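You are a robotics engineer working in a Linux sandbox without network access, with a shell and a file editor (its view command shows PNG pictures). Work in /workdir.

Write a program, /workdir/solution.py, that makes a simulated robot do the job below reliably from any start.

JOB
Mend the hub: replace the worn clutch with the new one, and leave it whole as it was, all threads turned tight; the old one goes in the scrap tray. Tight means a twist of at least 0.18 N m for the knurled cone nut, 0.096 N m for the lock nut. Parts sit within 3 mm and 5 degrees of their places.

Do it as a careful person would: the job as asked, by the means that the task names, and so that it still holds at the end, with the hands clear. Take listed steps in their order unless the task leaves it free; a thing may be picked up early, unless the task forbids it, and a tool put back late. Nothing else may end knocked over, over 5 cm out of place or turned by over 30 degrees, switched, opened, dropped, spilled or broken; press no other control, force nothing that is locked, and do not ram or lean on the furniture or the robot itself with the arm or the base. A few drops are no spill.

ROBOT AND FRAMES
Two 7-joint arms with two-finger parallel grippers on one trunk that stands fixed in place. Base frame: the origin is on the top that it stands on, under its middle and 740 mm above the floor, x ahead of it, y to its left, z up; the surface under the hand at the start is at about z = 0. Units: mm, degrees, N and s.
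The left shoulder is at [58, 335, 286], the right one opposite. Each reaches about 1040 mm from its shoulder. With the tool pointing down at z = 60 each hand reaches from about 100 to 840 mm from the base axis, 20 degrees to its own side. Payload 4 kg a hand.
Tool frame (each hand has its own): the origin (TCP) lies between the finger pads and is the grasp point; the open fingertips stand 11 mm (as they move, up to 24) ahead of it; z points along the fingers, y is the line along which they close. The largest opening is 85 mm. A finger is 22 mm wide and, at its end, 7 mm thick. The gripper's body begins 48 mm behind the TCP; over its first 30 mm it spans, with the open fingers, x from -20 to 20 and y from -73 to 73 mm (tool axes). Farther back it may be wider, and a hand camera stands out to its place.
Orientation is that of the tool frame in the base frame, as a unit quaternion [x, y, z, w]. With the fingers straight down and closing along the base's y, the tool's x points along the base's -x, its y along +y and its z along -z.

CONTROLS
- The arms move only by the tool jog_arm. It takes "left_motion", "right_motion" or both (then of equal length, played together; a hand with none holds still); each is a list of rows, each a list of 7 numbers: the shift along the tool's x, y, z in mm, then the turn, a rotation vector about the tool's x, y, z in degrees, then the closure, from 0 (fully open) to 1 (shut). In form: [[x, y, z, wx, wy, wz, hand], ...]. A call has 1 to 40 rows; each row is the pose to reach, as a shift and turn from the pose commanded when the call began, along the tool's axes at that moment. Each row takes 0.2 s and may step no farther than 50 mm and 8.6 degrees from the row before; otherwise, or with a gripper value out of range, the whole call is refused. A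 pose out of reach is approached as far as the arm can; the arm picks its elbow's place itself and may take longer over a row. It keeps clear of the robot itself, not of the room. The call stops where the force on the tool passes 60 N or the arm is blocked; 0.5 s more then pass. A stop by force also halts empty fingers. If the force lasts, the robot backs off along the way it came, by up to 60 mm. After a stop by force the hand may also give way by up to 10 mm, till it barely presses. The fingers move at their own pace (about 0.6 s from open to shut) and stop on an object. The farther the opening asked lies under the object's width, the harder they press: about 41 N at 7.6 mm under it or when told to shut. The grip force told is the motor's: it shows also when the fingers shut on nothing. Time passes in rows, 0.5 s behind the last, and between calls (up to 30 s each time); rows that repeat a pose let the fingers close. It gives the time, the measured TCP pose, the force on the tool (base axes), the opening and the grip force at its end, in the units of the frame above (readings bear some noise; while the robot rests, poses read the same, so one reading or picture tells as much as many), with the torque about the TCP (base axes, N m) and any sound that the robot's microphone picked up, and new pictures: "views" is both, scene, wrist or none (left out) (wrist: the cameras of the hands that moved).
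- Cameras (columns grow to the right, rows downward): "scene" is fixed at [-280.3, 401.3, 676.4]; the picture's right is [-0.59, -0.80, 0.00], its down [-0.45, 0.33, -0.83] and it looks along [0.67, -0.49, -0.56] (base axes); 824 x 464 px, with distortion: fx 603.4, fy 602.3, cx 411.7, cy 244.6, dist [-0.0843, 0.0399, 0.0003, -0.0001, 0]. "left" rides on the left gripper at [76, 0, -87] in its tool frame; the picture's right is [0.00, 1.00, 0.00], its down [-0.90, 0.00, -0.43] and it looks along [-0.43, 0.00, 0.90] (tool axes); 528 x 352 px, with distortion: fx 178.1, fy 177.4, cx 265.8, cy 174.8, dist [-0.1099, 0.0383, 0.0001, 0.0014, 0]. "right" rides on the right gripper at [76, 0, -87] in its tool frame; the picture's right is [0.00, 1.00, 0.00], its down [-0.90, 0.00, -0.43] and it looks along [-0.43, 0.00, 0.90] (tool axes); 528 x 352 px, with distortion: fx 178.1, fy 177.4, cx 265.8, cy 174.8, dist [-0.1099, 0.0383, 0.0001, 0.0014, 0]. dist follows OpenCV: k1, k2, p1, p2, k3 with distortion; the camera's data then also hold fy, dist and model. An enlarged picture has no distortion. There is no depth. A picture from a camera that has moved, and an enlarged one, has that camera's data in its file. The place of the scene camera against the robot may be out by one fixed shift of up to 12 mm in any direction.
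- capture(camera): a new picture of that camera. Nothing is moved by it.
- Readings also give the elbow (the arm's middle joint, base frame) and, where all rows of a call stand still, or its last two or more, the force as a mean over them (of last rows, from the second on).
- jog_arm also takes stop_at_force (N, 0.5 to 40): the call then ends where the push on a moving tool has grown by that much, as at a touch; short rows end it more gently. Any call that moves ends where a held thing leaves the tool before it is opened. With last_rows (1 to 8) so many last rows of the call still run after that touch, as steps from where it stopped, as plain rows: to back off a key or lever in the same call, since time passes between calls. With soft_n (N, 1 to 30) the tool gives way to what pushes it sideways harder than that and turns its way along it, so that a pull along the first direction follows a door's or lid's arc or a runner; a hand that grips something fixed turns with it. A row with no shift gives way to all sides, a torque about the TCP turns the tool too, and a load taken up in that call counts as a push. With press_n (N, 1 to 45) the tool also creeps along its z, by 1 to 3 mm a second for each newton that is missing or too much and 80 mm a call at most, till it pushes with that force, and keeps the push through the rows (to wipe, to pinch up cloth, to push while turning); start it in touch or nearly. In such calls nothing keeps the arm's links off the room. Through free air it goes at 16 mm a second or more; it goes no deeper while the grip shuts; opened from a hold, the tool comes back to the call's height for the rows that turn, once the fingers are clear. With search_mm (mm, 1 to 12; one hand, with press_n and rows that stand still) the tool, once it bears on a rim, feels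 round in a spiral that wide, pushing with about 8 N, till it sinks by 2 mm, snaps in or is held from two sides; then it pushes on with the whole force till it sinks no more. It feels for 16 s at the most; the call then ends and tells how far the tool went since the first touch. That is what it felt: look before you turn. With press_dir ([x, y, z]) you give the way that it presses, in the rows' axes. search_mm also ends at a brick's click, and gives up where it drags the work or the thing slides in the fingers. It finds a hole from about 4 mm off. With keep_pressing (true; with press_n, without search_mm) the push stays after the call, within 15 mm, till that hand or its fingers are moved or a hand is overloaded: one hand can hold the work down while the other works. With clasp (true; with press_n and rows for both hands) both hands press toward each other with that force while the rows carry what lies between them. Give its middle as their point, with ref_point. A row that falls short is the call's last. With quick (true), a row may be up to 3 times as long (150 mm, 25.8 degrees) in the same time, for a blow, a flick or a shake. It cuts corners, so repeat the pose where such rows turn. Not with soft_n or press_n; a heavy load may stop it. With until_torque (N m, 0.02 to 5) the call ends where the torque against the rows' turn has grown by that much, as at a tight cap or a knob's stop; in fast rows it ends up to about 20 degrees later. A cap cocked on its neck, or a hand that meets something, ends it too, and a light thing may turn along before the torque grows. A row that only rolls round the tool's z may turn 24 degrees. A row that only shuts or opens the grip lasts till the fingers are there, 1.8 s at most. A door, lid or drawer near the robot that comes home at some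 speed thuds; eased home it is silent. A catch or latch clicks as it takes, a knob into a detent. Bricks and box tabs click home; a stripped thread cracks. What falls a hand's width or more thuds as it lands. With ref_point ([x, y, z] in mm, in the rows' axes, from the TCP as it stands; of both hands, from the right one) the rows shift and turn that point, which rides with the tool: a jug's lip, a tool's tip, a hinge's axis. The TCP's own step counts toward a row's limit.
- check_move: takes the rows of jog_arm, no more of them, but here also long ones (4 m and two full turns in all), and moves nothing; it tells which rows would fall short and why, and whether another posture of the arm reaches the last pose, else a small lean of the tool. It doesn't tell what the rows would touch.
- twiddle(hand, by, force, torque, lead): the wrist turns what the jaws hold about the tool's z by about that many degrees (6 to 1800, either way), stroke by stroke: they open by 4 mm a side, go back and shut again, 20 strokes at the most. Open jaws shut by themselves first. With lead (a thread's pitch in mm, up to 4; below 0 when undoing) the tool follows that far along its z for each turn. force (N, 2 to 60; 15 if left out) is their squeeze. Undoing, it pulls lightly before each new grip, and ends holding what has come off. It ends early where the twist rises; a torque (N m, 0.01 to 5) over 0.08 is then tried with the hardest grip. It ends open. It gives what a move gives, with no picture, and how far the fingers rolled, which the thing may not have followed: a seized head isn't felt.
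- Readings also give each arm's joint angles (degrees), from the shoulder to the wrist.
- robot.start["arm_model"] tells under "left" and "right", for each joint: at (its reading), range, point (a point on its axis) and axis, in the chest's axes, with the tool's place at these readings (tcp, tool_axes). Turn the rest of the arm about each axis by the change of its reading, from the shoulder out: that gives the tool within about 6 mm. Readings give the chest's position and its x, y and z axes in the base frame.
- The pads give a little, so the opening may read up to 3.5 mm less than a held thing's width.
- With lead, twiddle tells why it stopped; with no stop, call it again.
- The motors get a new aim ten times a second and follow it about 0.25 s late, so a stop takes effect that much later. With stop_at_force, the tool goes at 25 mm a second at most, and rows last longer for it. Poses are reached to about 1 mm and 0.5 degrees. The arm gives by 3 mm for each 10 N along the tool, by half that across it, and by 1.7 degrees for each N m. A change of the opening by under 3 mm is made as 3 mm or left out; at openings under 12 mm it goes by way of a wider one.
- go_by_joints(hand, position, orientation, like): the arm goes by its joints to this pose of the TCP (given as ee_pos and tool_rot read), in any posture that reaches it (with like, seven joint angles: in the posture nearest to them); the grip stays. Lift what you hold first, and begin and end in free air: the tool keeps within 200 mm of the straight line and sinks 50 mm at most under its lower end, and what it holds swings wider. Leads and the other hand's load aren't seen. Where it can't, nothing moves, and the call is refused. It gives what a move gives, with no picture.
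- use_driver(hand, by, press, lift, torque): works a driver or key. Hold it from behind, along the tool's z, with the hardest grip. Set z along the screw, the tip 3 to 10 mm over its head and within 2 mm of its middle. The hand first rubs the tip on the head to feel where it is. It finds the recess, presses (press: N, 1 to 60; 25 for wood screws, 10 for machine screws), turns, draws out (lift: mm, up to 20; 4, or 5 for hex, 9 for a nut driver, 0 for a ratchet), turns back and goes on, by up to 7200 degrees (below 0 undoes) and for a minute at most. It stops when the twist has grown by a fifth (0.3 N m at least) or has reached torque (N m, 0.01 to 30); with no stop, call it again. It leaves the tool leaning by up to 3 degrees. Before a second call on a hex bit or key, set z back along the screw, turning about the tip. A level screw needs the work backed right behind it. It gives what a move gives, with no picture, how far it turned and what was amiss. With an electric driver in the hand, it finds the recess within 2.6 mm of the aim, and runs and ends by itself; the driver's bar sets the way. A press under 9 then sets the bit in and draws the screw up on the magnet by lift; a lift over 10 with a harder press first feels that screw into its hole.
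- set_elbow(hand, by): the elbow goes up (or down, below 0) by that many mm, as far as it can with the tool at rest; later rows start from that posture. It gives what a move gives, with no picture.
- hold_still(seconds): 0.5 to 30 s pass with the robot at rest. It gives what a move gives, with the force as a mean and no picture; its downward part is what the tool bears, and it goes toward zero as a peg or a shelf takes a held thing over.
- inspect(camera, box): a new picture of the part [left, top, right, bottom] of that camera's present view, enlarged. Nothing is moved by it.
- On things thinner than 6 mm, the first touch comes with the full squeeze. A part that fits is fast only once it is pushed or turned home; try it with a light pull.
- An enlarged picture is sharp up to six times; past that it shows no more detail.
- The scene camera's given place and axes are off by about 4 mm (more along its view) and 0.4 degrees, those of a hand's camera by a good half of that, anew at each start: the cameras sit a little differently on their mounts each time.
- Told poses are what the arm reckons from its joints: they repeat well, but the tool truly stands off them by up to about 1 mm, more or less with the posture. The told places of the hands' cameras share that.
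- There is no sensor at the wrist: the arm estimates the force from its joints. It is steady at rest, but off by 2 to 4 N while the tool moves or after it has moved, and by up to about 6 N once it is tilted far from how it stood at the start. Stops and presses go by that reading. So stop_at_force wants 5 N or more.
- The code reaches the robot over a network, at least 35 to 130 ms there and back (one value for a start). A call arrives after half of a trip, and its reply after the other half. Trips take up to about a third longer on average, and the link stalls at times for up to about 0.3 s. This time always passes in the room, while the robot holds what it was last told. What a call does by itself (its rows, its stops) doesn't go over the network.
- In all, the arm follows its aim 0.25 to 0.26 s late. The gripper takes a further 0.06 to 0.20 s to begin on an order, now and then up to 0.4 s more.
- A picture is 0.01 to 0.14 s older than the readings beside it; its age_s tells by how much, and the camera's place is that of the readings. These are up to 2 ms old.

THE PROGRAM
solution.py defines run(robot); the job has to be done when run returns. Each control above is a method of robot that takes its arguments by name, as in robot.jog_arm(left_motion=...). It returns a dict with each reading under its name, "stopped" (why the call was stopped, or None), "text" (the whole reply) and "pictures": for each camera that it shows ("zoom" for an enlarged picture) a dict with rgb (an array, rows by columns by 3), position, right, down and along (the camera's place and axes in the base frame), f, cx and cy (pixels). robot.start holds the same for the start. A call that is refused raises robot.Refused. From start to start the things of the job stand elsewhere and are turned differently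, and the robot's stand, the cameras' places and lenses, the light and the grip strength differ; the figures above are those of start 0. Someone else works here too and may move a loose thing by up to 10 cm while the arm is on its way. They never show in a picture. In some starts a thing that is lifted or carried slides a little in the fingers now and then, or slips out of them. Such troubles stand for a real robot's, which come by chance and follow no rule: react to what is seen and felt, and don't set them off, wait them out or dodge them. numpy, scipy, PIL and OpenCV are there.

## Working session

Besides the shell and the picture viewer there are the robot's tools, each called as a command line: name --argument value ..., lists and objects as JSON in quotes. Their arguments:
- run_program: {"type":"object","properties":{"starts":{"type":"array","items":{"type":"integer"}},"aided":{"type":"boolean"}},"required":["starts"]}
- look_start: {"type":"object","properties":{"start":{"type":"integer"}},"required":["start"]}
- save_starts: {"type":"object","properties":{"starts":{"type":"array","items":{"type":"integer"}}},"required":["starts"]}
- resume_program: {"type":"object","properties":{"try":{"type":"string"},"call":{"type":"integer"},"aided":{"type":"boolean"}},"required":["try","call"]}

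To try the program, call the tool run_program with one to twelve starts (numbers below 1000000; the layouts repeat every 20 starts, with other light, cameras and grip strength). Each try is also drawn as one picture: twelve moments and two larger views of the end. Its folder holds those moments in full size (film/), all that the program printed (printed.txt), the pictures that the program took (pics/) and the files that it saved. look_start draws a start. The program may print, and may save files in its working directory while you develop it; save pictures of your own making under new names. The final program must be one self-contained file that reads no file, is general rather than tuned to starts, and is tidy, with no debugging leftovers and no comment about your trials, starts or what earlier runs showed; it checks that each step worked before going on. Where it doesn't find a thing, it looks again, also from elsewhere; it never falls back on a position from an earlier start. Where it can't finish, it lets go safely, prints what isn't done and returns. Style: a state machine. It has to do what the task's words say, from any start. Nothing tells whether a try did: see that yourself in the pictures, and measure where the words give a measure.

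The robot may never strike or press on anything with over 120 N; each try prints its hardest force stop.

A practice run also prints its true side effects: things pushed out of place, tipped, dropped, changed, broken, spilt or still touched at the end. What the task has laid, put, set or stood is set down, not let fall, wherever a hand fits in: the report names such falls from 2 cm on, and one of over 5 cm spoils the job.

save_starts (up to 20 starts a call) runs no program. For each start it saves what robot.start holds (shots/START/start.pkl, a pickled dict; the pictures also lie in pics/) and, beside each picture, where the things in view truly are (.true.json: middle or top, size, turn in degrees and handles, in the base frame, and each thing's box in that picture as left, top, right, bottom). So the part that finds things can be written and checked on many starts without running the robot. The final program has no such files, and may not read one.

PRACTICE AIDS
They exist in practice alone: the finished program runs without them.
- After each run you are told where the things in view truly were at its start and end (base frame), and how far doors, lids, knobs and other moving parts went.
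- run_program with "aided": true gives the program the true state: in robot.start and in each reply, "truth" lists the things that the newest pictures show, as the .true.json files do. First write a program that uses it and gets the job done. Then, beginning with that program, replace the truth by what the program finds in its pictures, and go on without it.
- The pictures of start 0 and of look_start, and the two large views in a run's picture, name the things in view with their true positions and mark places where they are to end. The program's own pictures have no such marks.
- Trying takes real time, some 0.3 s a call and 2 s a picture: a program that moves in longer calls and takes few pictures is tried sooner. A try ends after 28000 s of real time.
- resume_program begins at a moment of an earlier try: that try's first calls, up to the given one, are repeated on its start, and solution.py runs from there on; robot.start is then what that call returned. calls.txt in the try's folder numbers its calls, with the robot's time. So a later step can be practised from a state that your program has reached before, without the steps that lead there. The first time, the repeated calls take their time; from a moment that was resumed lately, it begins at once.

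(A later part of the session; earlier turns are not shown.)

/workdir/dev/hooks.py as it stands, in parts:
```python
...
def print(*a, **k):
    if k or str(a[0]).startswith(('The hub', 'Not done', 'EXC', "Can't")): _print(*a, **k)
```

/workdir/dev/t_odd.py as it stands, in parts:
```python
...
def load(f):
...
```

run_program --starts '[260,261,262,263,264,265,266,267,268,269]'

```text
start 260: the program ran to its end; ended at 852 s after 418 calls; force stops 0; side effects: none; picture: runs/051_start260/film.png
truly, at the start (base frame, mm): clutch middle [261.0, -106.0, 12.0], turned -33.0 degrees; hub shell middle [210.0, 100.0, 74.0], turned -90.0 degrees; sprocket driver middle [210.0, 100.0, 112.0], turned -90.0 degrees; knurled cone nut middle [210.0, 100.0, 134.0], turned -90.0 degrees; lock nut middle [210.0, 100.0, 145.0], turned -90.0 degrees; scrap tray top [451.0, -271.0, 4.0], turned -110.0 degrees; hub leaflet middle [453.0, 120.0, 133.0], turned -77.0 degrees
truly, at the end (base frame, mm): clutch middle [210.0, 101.0, 79.0], turned 157.0 degrees; hub shell middle [210.0, 101.0, 74.0], turned -89.0 degrees; sprocket driver middle [210.0, 101.0, 112.0], turned -90.0 degrees; knurled cone nut middle [210.0, 100.0, 134.0], turned 115.0 degrees; lock nut middle [210.0, 100.0, 145.0], turned -92.0 degrees; worn clutch middle [450.0, -273.0, 16.0], turned -120.0 degrees; scrap tray top [451.0, -271.0, 4.0], turned -110.0 degrees; scrap tray middle [451.0, -271.0, 14.0], turned -110.0 degrees; pump valve middle [300.0, -575.0, 36.0], turned -90.0 degrees; dispenser leaflet middle [519.0, -620.0, 133.0], turned -90.0 degrees; shampoo button middle [236.0, -560.0, 18.0], turned -90.0 degrees; pump valve middle [300.0, -630.0, 36.0], turned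 -90.0 degrees; pump holder middle [300.0, -630.0, 22.0], turned 0.0 degrees
The hub is mended and the worn clutch is in the scrap tray.

start 261: the program ran to its end; ended at 1353 s after 692 calls; force stops 0; side effects: none; picture: runs/051_start261/film.png
truly, at the start (base frame, mm): clutch middle [307.0, 105.0, 12.0], turned 135.0 degrees; hub shell middle [210.0, 50.0, 74.0], turned -90.0 degrees; sprocket driver middle [210.0, 50.0, 112.0], turned -90.0 degrees; knurled cone nut middle [210.0, 50.0, 134.0], turned -90.0 degrees; lock nut middle [210.0, 50.0, 145.0], turned -90.0 degrees; scrap tray top [306.0, -294.0, 4.0], turned -73.0 degrees; hub leaflet middle [495.0, 135.0, 133.0], turned -82.0 degrees; scrap tray middle [306.0, -294.0, 14.0], turned -73.0 degrees
truly, at the end (base frame, mm): clutch middle [209.0, 50.0, 79.0], turned 175.0 degrees; hub shell middle [210.0, 50.0, 74.0], turned -64.0 degrees; sprocket driver middle [210.0, 50.0, 112.0], turned -170.0 degrees; knurled cone nut middle [210.0, 50.0, 134.0], turned 106.0 degrees; lock nut middle [210.0, 50.0, 145.0], turned 147.0 degrees; worn clutch middle [308.0, -293.0, 16.0], turned -99.0 degrees; scrap tray top [306.0, -294.0, 4.0], turned -73.0 degrees; scrap tray middle [306.0, -294.0, 14.0], turned -73.0 degrees; pump valve middle [300.0, -625.0, 36.0], turned -90.0 degrees; shampoo button middle [236.0, -610.0, 18.0], turned -90.0 degrees; pump valve middle [300.0, -680.0, 36.0], turned -90.0 degrees; pump holder middle [300.0, -680.0, 22.0], turned 0.0 degrees
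put_on: the part has left the fingers
pick_up: the part has left the fingers
put_on: the part has left the fingers
pick_up: the fingers missed the sprocket
The hub is mended and the worn clutch is in the scrap tray.

start 262: the program ran to its end; ended at 783 s after 404 calls; force stops 0; side effects: none; picture: runs/051_start262/film.png
truly, at the start (base frame, mm): clutch middle [114.0, -71.0, 12.0], turned 21.0 degrees; hub shell middle [160.0, 100.0, 74.0], turned -90.0 degrees; sprocket driver middle [160.0, 100.0, 112.0], turned -90.0 degrees; knurled cone nut middle [160.0, 100.0, 134.0], turned -90.0 degrees; lock nut middle [160.0, 100.0, 145.0], turned -90.0 degrees; scrap tray top [330.0, -256.0, 4.0], turned -105.0 degrees; scrap tray middle [330.0, -256.0, 14.0], turned -105.0 degrees; hub leaflet middle [451.0, 248.0, 133.0], turned -72.0 degrees; game leaflet middle [726.0, 0.0, 133.0], turned 90.0 degrees
truly, at the end (base frame, mm): clutch middle [160.0, 100.0, 79.0], turned 20.0 degrees; hub shell middle [160.0, 100.0, 74.0], turned -89.0 degrees; sprocket driver middle [160.0, 100.0, 112.0], turned -90.0 degrees; knurled cone nut middle [160.0, 100.0, 134.0], turned 124.0 degrees; lock nut middle [160.0, 100.0, 145.0], turned 159.0 degrees; worn clutch middle [332.0, -253.0, 16.0], turned -130.0 degrees; scrap tray top [330.0, -256.0, 4.0], turned -105.0 degrees; scrap tray middle [330.0, -256.0, 14.0], turned -105.0 degrees; pump valve middle [250.0, -575.0, 36.0], turned -90.0 degrees; shampoo button middle [186.0, -560.0, 18.0], turned -90.0 degrees; dispenser leaflet middle [469.0, -620.0, 133.0], turned -90.0 degrees; pump valve middle [250.0, -630.0, 36.0], turned -90.0 degrees; pump holder middle [250.0, -630.0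, 22.0], turned 0.0 degrees
The hub is mended and the worn clutch is in the scrap tray.

start 263: the program ran to its end; ended at 773 s after 404 calls; force stops 0; side effects: none; picture: runs/051_start263/film.png
truly, at the start (base frame, mm): clutch middle [342.0, 27.0, 12.0], turned -126.0 degrees; hub shell middle [210.0, 100.0, 74.0], turned -90.0 degrees; sprocket driver middle [210.0, 100.0, 112.0], turned -90.0 degrees; knurled cone nut middle [210.0, 100.0, 134.0], turned -90.0 degrees; lock nut middle [210.0, 100.0, 145.0], turned -90.0 degrees; scrap tray top [317.0, -136.0, 4.0], turned -105.0 degrees; hub leaflet middle [518.0, 206.0, 133.0], turned -79.0 degrees; scrap tray middle [317.0, -136.0, 14.0], turned -105.0 degrees
truly, at the end (base frame, mm): clutch middle [210.0, 101.0, 79.0], turned 84.0 degrees; hub shell middle [210.0, 100.0, 74.0], turned -90.0 degrees; sprocket driver middle [210.0, 101.0, 112.0], turned -89.0 degrees; knurled cone nut middle [210.0, 100.0, 134.0], turned -116.0 degrees; lock nut middle [210.0, 100.0, 145.0], turned 150.0 degrees; worn clutch middle [318.0, -130.0, 16.0], turned 62.0 degrees; scrap tray top [317.0, -136.0, 4.0], turned -105.0 degrees; scrap tray middle [317.0, -136.0, 14.0], turned -105.0 degrees
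The hub is mended and the worn clutch is in the scrap tray.

start 264: the program ran to its end; ended at 922 s after 508 calls; force stops 0; side effects: none; picture: runs/051_start264/film.png
truly, at the start (base frame, mm): clutch middle [3.0, 120.0, 12.0], turned 82.0 degrees; hub shell middle [110.0, 100.0, 74.0], turned -90.0 degrees; sprocket driver middle [110.0, 100.0, 112.0], turned -90.0 degrees; knurled cone nut middle [110.0, 100.0, 134.0], turned -90.0 degrees; lock nut middle [110.0, 100.0, 145.0], turned -90.0 degrees; scrap tray top [243.0, -248.0, 4.0], turned -93.0 degrees; hub leaflet middle [407.0, 98.0, 133.0], turned -90.0 degrees
truly, at the end (base frame, mm): hub shell middle [110.0, 100.0, 74.0], turned -95.0 degrees; sprocket driver middle [111.0, 100.0, 112.0], turned -90.0 degrees; knurled cone nut middle [110.0, 100.0, 134.0], turned 111.0 degrees; lock nut middle [110.0, 100.0, 145.0], turned 179.0 degrees; worn clutch middle [246.0, -250.0, 16.0], turned -21.0 degrees; scrap tray top [243.0, -248.0, 4.0], turned -93.0 degrees; scrap tray middle [243.0, -248.0, 14.0], turned -93.0 degrees; pump valve middle [200.0, -575.0, 36.0], turned -90.0 degrees; shampoo button middle [136.0, -560.0, 18.0], turned -90.0 degrees; pump valve middle [200.0, -630.0, 36.0], turned -90.0 degrees; dispenser leaflet middle [419.0, -620.0, 133.0], turned -90.0 degrees; pump holder middle [200.0, -630.0, 22.0], turned 0.0 degrees
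The hub is mended and the worn clutch is in the scrap tray.

start 265: the program ran to its end; ended at 932 s after 518 calls; force stops 0; side effects: none; picture: runs/051_start265/film.png
truly, at the start (base frame, mm): clutch middle [99.0, -25.0, 12.0], turned -141.0 degrees; hub shell middle [210.0, 50.0, 74.0], turned -90.0 degrees; sprocket driver middle [210.0, 50.0, 112.0], turned -90.0 degrees; knurled cone nut middle [210.0, 50.0, 134.0], turned -90.0 degrees; lock nut middle [210.0, 50.0, 145.0], turned -90.0 degrees; scrap tray top [214.0, -164.0, 4.0], turned 119.0 degrees; hub leaflet middle [467.0, 143.0, 133.0], turned -84.0 degrees; scrap tray middle [214.0, -164.0, 14.0], turned 119.0 degrees
truly, at the end (base frame, mm): clutch middle [210.0, 51.0, 79.0], turned 140.0 degrees; hub shell middle [210.0, 50.0, 74.0], turned -95.0 degrees; sprocket driver middle [210.0, 50.0, 112.0], turned -90.0 degrees; knurled cone nut middle [210.0, 50.0, 134.0], turned 99.0 degrees; lock nut middle [210.0, 50.0, 145.0], turned -20.0 degrees; worn clutch middle [201.0, -164.0, 16.0], turned 65.0 degrees; scrap tray top [201.0, -170.0, 4.0], turned 127.0 degrees; scrap tray middle [201.0, -170.0, 14.0], turned 127.0 degrees
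set_down: the part has left the fingers
pick_up: the new clutch isn't where it was
put_on: the sprocket stops 5 mm over its seat
recover: the part has left the fingers
The hub is mended and the worn clutch is in the scrap tray.

start 266: the program ran to its end; ended at 784 s after 415 calls; force stops 0; side effects: none; picture: runs/051_start266/film.png
truly, at the start (base frame, mm): clutch middle [368.0, 107.0, 12.0], turned 12.0 degrees; hub shell middle [210.0, 100.0, 74.0], turned -90.0 degrees; sprocket driver middle [210.0, 100.0, 112.0], turned -90.0 degrees; knurled cone nut middle [210.0, 100.0, 134.0], turned -90.0 degrees; lock nut middle [210.0, 100.0, 145.0], turned -90.0 degrees; scrap tray top [430.0, -234.0, 4.0], turned -61.0 degrees; hub leaflet middle [547.0, 157.0, 133.0], turned -86.0 degrees; scrap tray middle [430.0, -234.0, 14.0], turned -61.0 degrees
truly, at the end (base frame, mm): clutch middle [211.0, 100.0, 79.0], turned -158.0 degrees; hub shell middle [211.0, 100.0, 74.0], turned -90.0 degrees; sprocket driver middle [210.0, 100.0, 112.0], turned -91.0 degrees; knurled cone nut middle [210.0, 100.0, 134.0], turned 125.0 degrees; lock nut middle [210.0, 100.0, 145.0], turned 130.0 degrees; worn clutch middle [431.0, -234.0, 16.0], turned -126.0 degrees; scrap tray top [430.0, -235.0, 4.0], turned -61.0 degrees; scrap tray middle [430.0, -235.0, 14.0], turned -61.0 degrees; pump valve middle [300.0, -575.0, 36.0], turned -90.0 degrees; dispenser leaflet middle [519.0, -620.0, 133.0], turned -90.0 degrees; shampoo button middle [236.0, -560.0, 18.0], turned -90.0 degrees
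The hub is mended and the worn clutch is in the scrap tray.

start 267: the program ran to its end; ended at 781 s after 410 calls; force stops 0; side effects: none; picture: runs/051_start267/film.png
truly, at the start (base frame, mm): clutch middle [426.0, 210.0, 12.0], turned -174.0 degrees; hub shell middle [450.0, 90.0, 74.0], turned 180.0 degrees; sprocket driver middle [450.0, 90.0, 112.0], turned 180.0 degrees; knurled cone nut middle [450.0, 90.0, 134.0], turned 180.0 degrees; lock nut middle [450.0, 90.0, 145.0], turned 180.0 degrees; scrap tray top [100.0, -127.0, 4.0], turned 172.0 degrees; hub leaflet middle [533.0, -178.0, 133.0], turned 173.0 degrees; scrap tray middle [100.0, -127.0, 14.0], turned 172.0 degrees
truly, at the end (base frame, mm): clutch middle [450.0, 91.0, 79.0], turned 156.0 degrees; hub shell middle [450.0, 91.0, 74.0], turned -178.0 degrees; sprocket driver middle [450.0, 91.0, 112.0], turned 180.0 degrees; knurled cone nut middle [450.0, 90.0, 134.0], turned 56.0 degrees; lock nut middle [450.0, 90.0, 145.0], turned 60.0 degrees; worn clutch middle [104.0, -125.0, 16.0], turned 37.0 degrees; scrap tray top [100.0, -127.0, 4.0], turned 172.0 degrees; scrap tray middle [100.0, -127.0, 14.0], turned 172.0 degrees
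The hub is mended and the worn clutch is in the scrap tray.

start 268: the program ran to its end; ended at 889 s after 450 calls; force stops 0; side effects: none; picture: runs/051_start268/film.png
truly, at the start (base frame, mm): clutch middle [256.0, -4.0, 12.0], turned 178.0 degrees; hub shell middle [160.0, 150.0, 74.0], turned -90.0 degrees; sprocket driver middle [160.0, 150.0, 112.0], turned -90.0 degrees; knurled cone nut middle [160.0, 150.0, 134.0], turned -90.0 degrees; lock nut middle [160.0, 150.0, 145.0], turned -90.0 degrees; scrap tray top [396.0, -165.0, 4.0], turned -129.0 degrees; hub leaflet middle [431.0, 242.0, 133.0], turned -93.0 degrees; scrap tray middle [396.0, -165.0, 14.0], turned -129.0 degrees; game leaflet middle [726.0, 50.0, 133.0], turned 90.0 degrees
truly, at the end (base frame, mm): clutch middle [160.0, 149.0, 79.0], turned -23.0 degrees; hub shell middle [159.0, 150.0, 74.0], turned -90.0 degrees; sprocket driver middle [160.0, 149.0, 112.0], turned -90.0 degrees; knurled cone nut middle [160.0, 150.0, 134.0], turned 87.0 degrees; lock nut middle [160.0, 150.0, 145.0], turned 159.0 degrees; worn clutch middle [396.0, -162.0, 16.0], turned -139.0 degrees; scrap tray top [396.0, -165.0, 4.0], turned -129.0 degrees; scrap tray middle [396.0, -165.0, 14.0], turned -129.0 degrees; pump valve middle [250.0, -525.0, 36.0], turned -90.0 degrees; dispenser leaflet middle [469.0, -570.0, 133.0], turned -90.0 degrees
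put_on: the right arm stopped short: no room
set_down: the right arm stopped short: no room
set_down: the right arm stopped short: stopped in row 3 (right hand): the arm was blocked; the commanded pose is now the measured one
The hub is mended and the worn clutch is in the scrap tray.

start 269: the program ran to its end; ended at 950 s after 476 calls; force stops 0; side effects: none; picture: runs/051_start269/film.png
truly, at the start (base frame, mm): clutch middle [223.0, -26.0, 12.0], turned 132.0 degrees; hub shell middle [210.0, 100.0, 74.0], turned -90.0 degrees; sprocket driver middle [210.0, 100.0, 112.0], turned -90.0 degrees; knurled cone nut middle [210.0, 100.0, 134.0], turned -90.0 degrees; lock nut middle [210.0, 100.0, 145.0], turned -90.0 degrees; scrap tray top [258.0, -286.0, 4.0], turned -81.0 degrees; hub leaflet middle [464.0, 97.0, 133.0], turned -108.0 degrees
truly, at the end (base frame, mm): clutch middle [210.0, 101.0, 79.0], turned 17.0 degrees; hub shell middle [210.0, 100.0, 74.0], turned -88.0 degrees; sprocket driver middle [210.0, 101.0, 112.0], turned -97.0 degrees; knurled cone nut middle [210.0, 100.0, 134.0], turned 126.0 degrees; lock nut middle [210.0, 100.0, 145.0], turned -90.0 degrees; worn clutch middle [256.0, -282.0, 16.0], turned -41.0 degrees; scrap tray top [258.0, -286.0, 4.0], turned -81.0 degrees; scrap tray middle [258.0, -286.0, 14.0], turned -81.0 degrees; pump valve middle [300.0, -575.0, 36.0], turned -90.0 degrees; shampoo button middle [236.0, -560.0, 18.0], turned -90.0 degrees; pump valve middle [300.0, -630.0, 36.0], turned -90.0 degrees; pump holder middle [300.0, -630.0, 22.0], turned 0.0 degrees; body wash button middle [236.0, -640.0, 18.0], turned -90.0 degrees; locking bar middle [186.0, -640.0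, 9.0], turned -90.0 degrees
pick_up: the fingers missed the new clutch
The hub is mended and the worn clutch is in the scrap tray.
```

View /workdir/runs/051_start264/film.png

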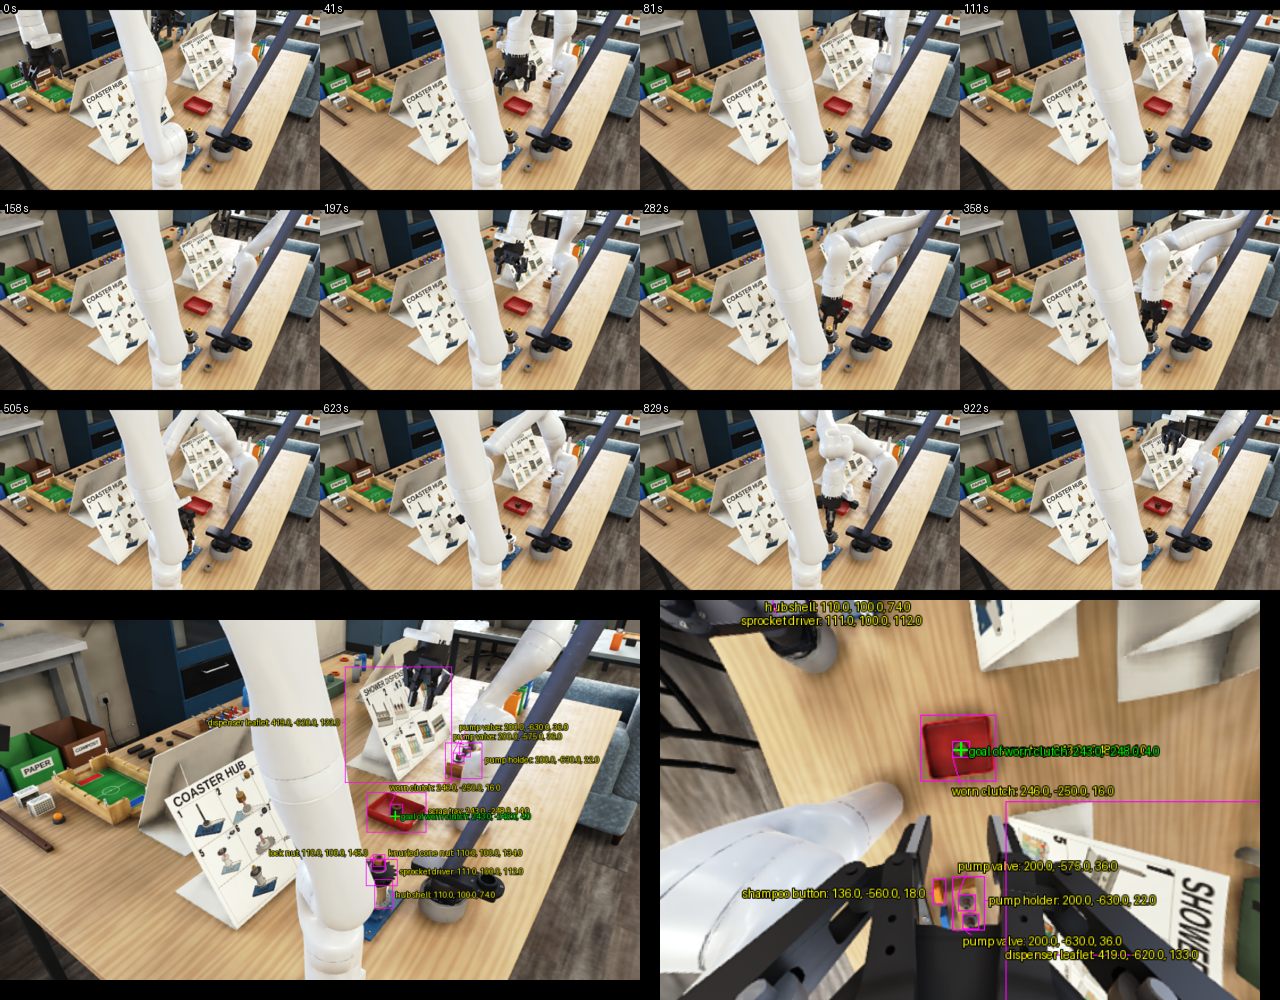

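View /workdir/runs/051_start265/film.png

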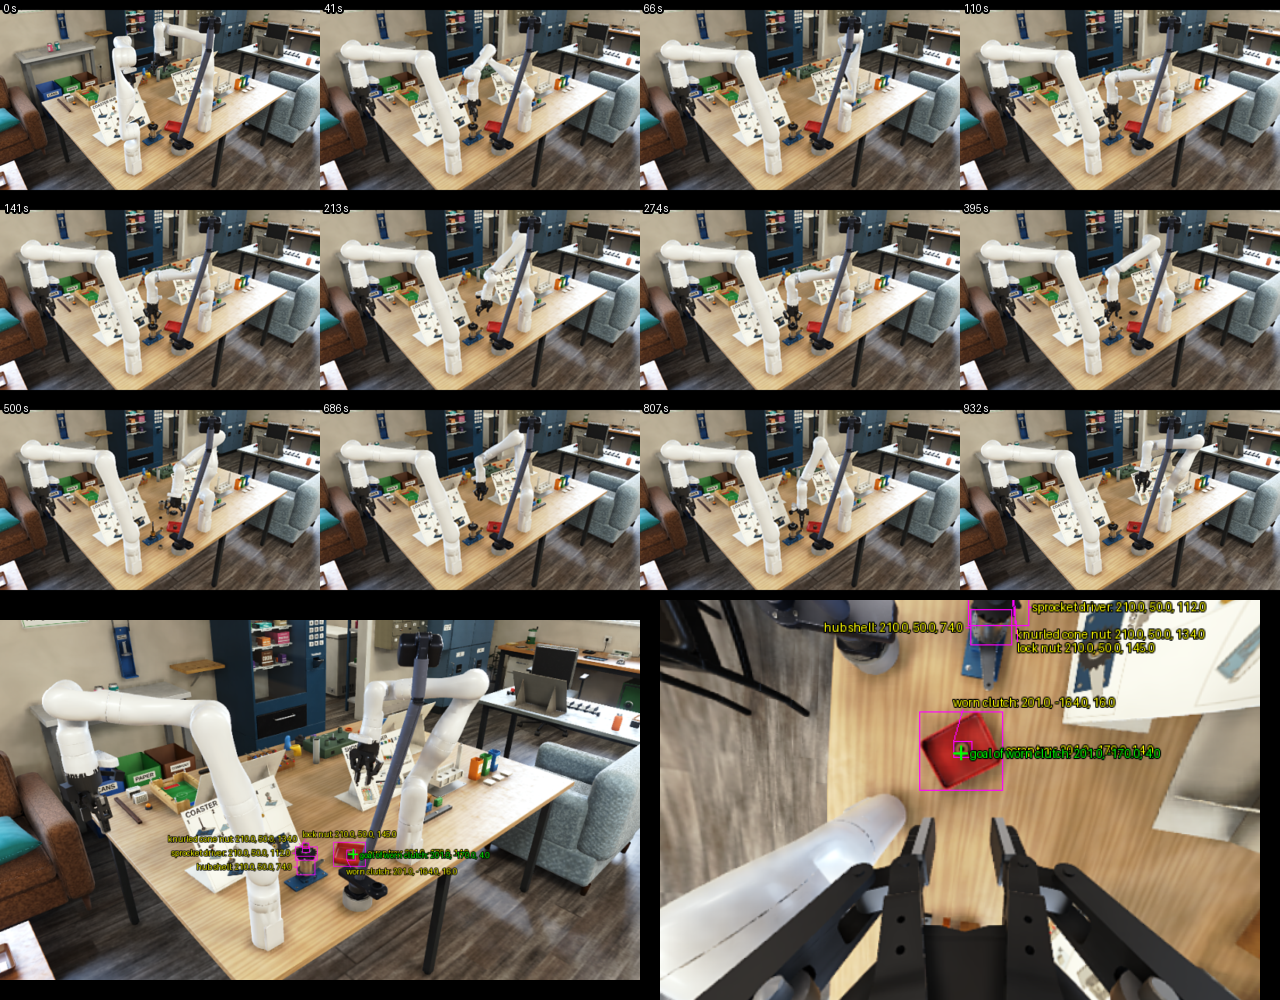

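```bash
cd /workdir && cmp solution.py dev/solution_v10.py && python3 - <<'P'
import json,glob
import numpy as np
for s,a,b in ((264,-34,None),(268,-30,-14)):
    print(s)
    for f in sorted(glob.glob(f'/workdir/runs/051_start{s}/pics/*.json'))[a:b]:
        d=json.load(open(f)); print(' ',f.split('/')[-1], np.round(d['position']).tolist(), np.round(d['along'],2).tolist())
P
sed -n 205,300p runs/051_start268/calls.txt | awk '{printf "%s:%s:%s  ", $1,$2,$4} END {print ""}' | fold -w 200
```

```text
264
  228_zoom.json [172.0, 53.0, 286.0] [-0.34, 0.26, -0.9]
  252_zoom.json [176.0, 137.0, 292.0] [-0.37, -0.21, -0.9]
  262_zoom.json [268.0, 8.0, 143.0] [-0.28, -0.33, -0.9]
  267_zoom.json [268.0, 8.0, 167.0] [-0.28, -0.33, -0.9]
  273_zoom.json [138.0, 170.0, 274.0] [-0.15, -0.41, -0.9]
  283_zoom.json [258.0, 206.0, 163.0] [-0.22, -0.37, -0.9]
  288_zoom.json [259.0, 205.0, 185.0] [-0.22, -0.37, -0.9]
  295_zoom.json [137.0, 170.0, 257.0] [-0.15, -0.4, -0.9]
  305_zoom.json [496.0, -261.0, 204.0] [-0.43, 0.0, -0.9]
  310_zoom.json [496.0, -261.0, 229.0] [-0.43, 0.0, -0.9]
  317_zoom.json [106.0, 101.0, 316.0] [-0.16, 0.03, -0.99]
  327_right.json [242.0, -247.0, 331.0] [-0.04, -0.23, -0.97]
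  334_zoom.json [208.0, -290.0, 185.0] [0.15, 0.18, -0.97]
  340_zoom.json [208.0, -290.0, 194.0] [0.15, 0.18, -0.97]
  347_zoom.json [-0.0, 115.0, 198.0] [-0.14, -0.08, -0.99]
  360_zoom.json [106.0, 100.0, 311.0] [-0.16, 0.03, -0.99]
  368_zoom.json [106.0, 100.0, 317.0] [-0.16, 0.03, -0.99]
  375_zoom.json [496.0, -260.0, 230.0] [-0.43, 0.0, -0.9]
  388_zoom.json [137.0, 170.0, 343.0] [-0.15, -0.4, -0.9]
  396_zoom.json [137.0, 170.0, 253.0] [-0.15, -0.4, -0.9]
  404_zoom.json [258.0, 206.0, 188.0] [-0.21, -0.37, -0.9]
  416_zoom.json [138.0, 171.0, 301.0] [-0.15, -0.41, -0.9]
  424_zoom.json [137.0, 171.0, 270.0] [-0.15, -0.41, -0.9]
  431_zoom.json [269.0, 8.0, 168.0] [-0.28, -0.33, -0.9]
  444_zoom.json [137.0, 171.0, 280.0] [-0.15, -0.41, -0.9]
  452_zoom.json [137.0, 171.0, 292.0] [-0.15, -0.4, -0.9]
  459_zoom.json [41.0, 69.0, 292.0] [0.4, 0.17, -0.9]
  493_zoom.json [271.0, -7.0, 168.0] [-0.28, 0.33, -0.9]
  505_zoom.json [177.0, 137.0, 281.0] [-0.37, -0.22, -0.9]
  513_zoom.json [176.0, 138.0, 304.0] [-0.37, -0.22, -0.9]
  520_zoom.json [41.0, 69.0, 304.0] [0.4, 0.17, -0.9]
  549_zoom.json [111.0, 175.0, 292.0] [0.0, -0.43, -0.9]
  555_zoom.json [246.0, -252.0, 291.0] [-0.04, -0.23, -0.97]
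  557_right.json [246.0, -252.0, 291.0] [-0.04, -0.23, -0.97]
268
  189_zoom.json [95.0, 186.0, 256.0] [0.37, -0.21, -0.9]
  199_zoom.json [282.0, 14.0, 205.0] [0.21, -0.37, -0.9]
  205_zoom.json [283.0, 14.0, 226.0] [0.21, -0.37, -0.9]
  211_zoom.json [158.0, 151.0, 318.0] [-0.11, 0.13, -0.99]
  221_right.json [398.0, -166.0, 331.0] [-0.12, -0.2, -0.97]
  226_zoom.json [407.0, -111.0, 185.0] [-0.04, -0.23, -0.97]
  231_zoom.json [408.0, -111.0, 192.0] [-0.04, -0.23, -0.97]
  239_zoom.json [260.0, -10.0, 198.0] [0.1, -0.13, -0.99]
  273_zoom.json [243.0, -45.0, 173.0] [0.08, -0.14, -0.99]
  278_zoom.json [243.0, -45.0, 198.0] [0.08, -0.14, -0.99]
  286_zoom.json [242.0, -45.0, 198.0] [0.08, -0.15, -0.99]
  301_zoom.json [159.0, 153.0, 311.0] [-0.06, 0.15, -0.99]
  309_zoom.json [158.0, 153.0, 314.0] [-0.06, 0.15, -0.99]
  315_zoom.json [281.0, 15.0, 229.0] [0.22, -0.37, -0.9]
  328_zoom.json [94.0, 186.0, 342.0] [0.37, -0.21, -0.9]
  336_zoom.json [94.0, 187.0, 252.0] [0.37, -0.21, -0.9]
205:420.9:jog_arm  206:422.1:hold_still  207:423.7:jog_arm  208:424.8:hold_still  209:425.8:jog_arm  210:427.6:jog_arm  211:427.8:check_move  212:430.4:jog_arm  213:433.2:jog_arm  214:440.1:jog_arm  2
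15:441.2:hold_still  216:441.6:check_move  217:442.7:jog_arm  218:444.4:set_elbow  219:446.3:jog_arm  220:457.6:go_by_joints  221:460.7:jog_arm  222:461.8:hold_still  223:462.2:check_move  224:462.3:c
heck_move  225:462.4:check_move  226:471.2:go_by_joints  227:471.3:check_move  228:473.4:jog_arm  229:474.4:hold_still  230:474.9:check_move  231:477.6:jog_arm  232:480.2:jog_arm  233:483.0:jog_arm  2
34:484.1:hold_still  235:484.2:inspect  236:486.5:jog_arm  237:487.5:jog_arm  238:488.9:jog_arm  239:490.0:hold_still  240:490.1:inspect  241:492.7:jog_arm  242:496.3:go_by_joints  243:496.5:check_mov
e  244:498.1:jog_arm  245:499.9:jog_arm  246:500.9:hold_still  247:501.0:inspect  248:502.9:jog_arm  249:503.7:jog_arm  250:504.8:hold_still  251:506.6:jog_arm  252:507.7:hold_still  253:508.6:jog_arm
  254:510.2:jog_arm  255:510.4:check_move  256:513.3:jog_arm  257:516.1:jog_arm  258:519.5:jog_arm  259:522.1:jog_arm  260:523.2:hold_still  261:523.3:inspect  262:524.1:jog_arm  263:525.2:hold_still 
 264:527.2:jog_arm  265:531.4:jog_arm  266:533.2:jog_arm  267:535.6:jog_arm  268:536.7:hold_still  269:536.8:inspect  270:537.9:jog_arm  271:538.0:check_move  272:539.8:jog_arm  273:541.0:jog_arm  274
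:542.1:hold_still  275:542.2:inspect  276:544.0:jog_arm  277:544.8:jog_arm  278:545.9:hold_still  279:547.7:jog_arm  280:548.8:hold_still  281:549.8:jog_arm  282:551.4:jog_arm  283:551.5:check_move  2
84:553.1:jog_arm  285:556.3:jog_arm  286:557.4:hold_still  287:557.5:inspect  288:558.3:jog_arm  289:559.4:hold_still  290:561.4:jog_arm  291:566.8:jog_arm  292:568.4:jog_arm  293:570.1:jog_arm  294:5
71.2:hold_still  295:571.3:inspect  296:572.6:jog_arm  297:572.6:check_move  298:573.5:jog_arm  299:575.4:jog_arm  300:576.6:jog_arm  
```

View /workdir/runs/051_start264/pics/368_zoom.png

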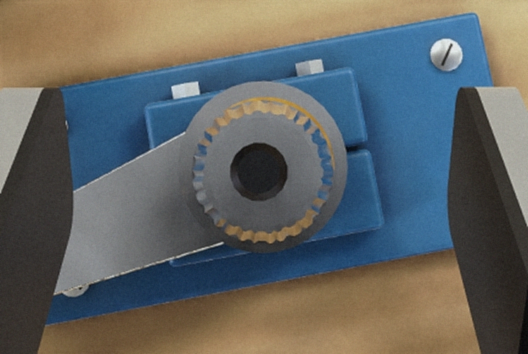

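```bash
cd /workdir && cat > solution.py <<'P'
def run(robot):
    print("\n".join(l for l in robot.start["text"].split("\n") if not l.startswith(("left", "chest"))))
    print(robot.hold_still(seconds=0.5)["right_force"])
P
```

```text
(no output)
```

resume_program --try "051_start268" --call 228

```text
start 268: the program ran to its end; ended at 474 s after 1 calls; force stops 0; side effects: hub clutch is still touched; picture: runs/052_start268/film.png
truly, at the start (base frame, mm): clutch middle [256.0, -4.0, 12.0], turned 178.0 degrees; hub shell middle [160.0, 150.0, 74.0], turned -90.0 degrees; sprocket driver middle [160.0, 150.0, 112.0], turned -90.0 degrees; knurled cone nut middle [160.0, 150.0, 134.0], turned -90.0 degrees; lock nut middle [160.0, 150.0, 145.0], turned -90.0 degrees; scrap tray top [396.0, -165.0, 4.0], turned -129.0 degrees; hub leaflet middle [431.0, 242.0, 133.0], turned -93.0 degrees; scrap tray middle [396.0, -165.0, 14.0], turned -129.0 degrees; game leaflet middle [726.0, 50.0, 133.0], turned 90.0 degrees
truly, at the end (base frame, mm): brake sleeve middle [160.0, 150.0, 56.0], turned -89.0 degrees; clutch middle [237.0, 139.0, 365.0], turned -43.0 degrees; hub shell middle [319.0, -49.0, 37.0], turned -120.0 degrees; sprocket driver middle [249.0, 121.0, 16.0], turned 99.0 degrees; knurled cone nut middle [260.0, -99.0, 6.0], turned 59.0 degrees; lock nut middle [179.0, -49.0, 5.0], turned 149.0 degrees; worn clutch middle [396.0, -162.0, 16.0], turned -139.0 degrees; scrap tray top [396.0, -165.0, 4.0], turned -129.0 degrees; hub leaflet middle [431.0, 242.0, 133.0], turned -93.0 degrees
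t: 473.4
right_ee_pos: [237.0, 134.3, 380.6]
right_tool_rot: [0.685, 0.684, 0.184, -0.167]
right_force: [1.5, -0.6, -0.6]
right_torque: [-0.1, 0.18, 0.17]
right_width: 32.8
right_grip_force: 38.8
right_joint angles: [176.5, -19.8, 95.6, 94.6, 17.2, 55.0, 8.1]
right_elbow: [197.1, -325.8, 684.2]
right joints allow a turn about the tool's z of: [0.0, 0.0]
stops so far: 1
stopped in row 3 (right hand): the arm was blocked; the commanded pose is now the measured one
[1.8, -0.5, -0.7]
```

```bash
cd /workdir && cp dev/solution_v10.py solution.py && cmp solution.py runs/051_start268/solution.py && echo restored
```

```text
restored
```

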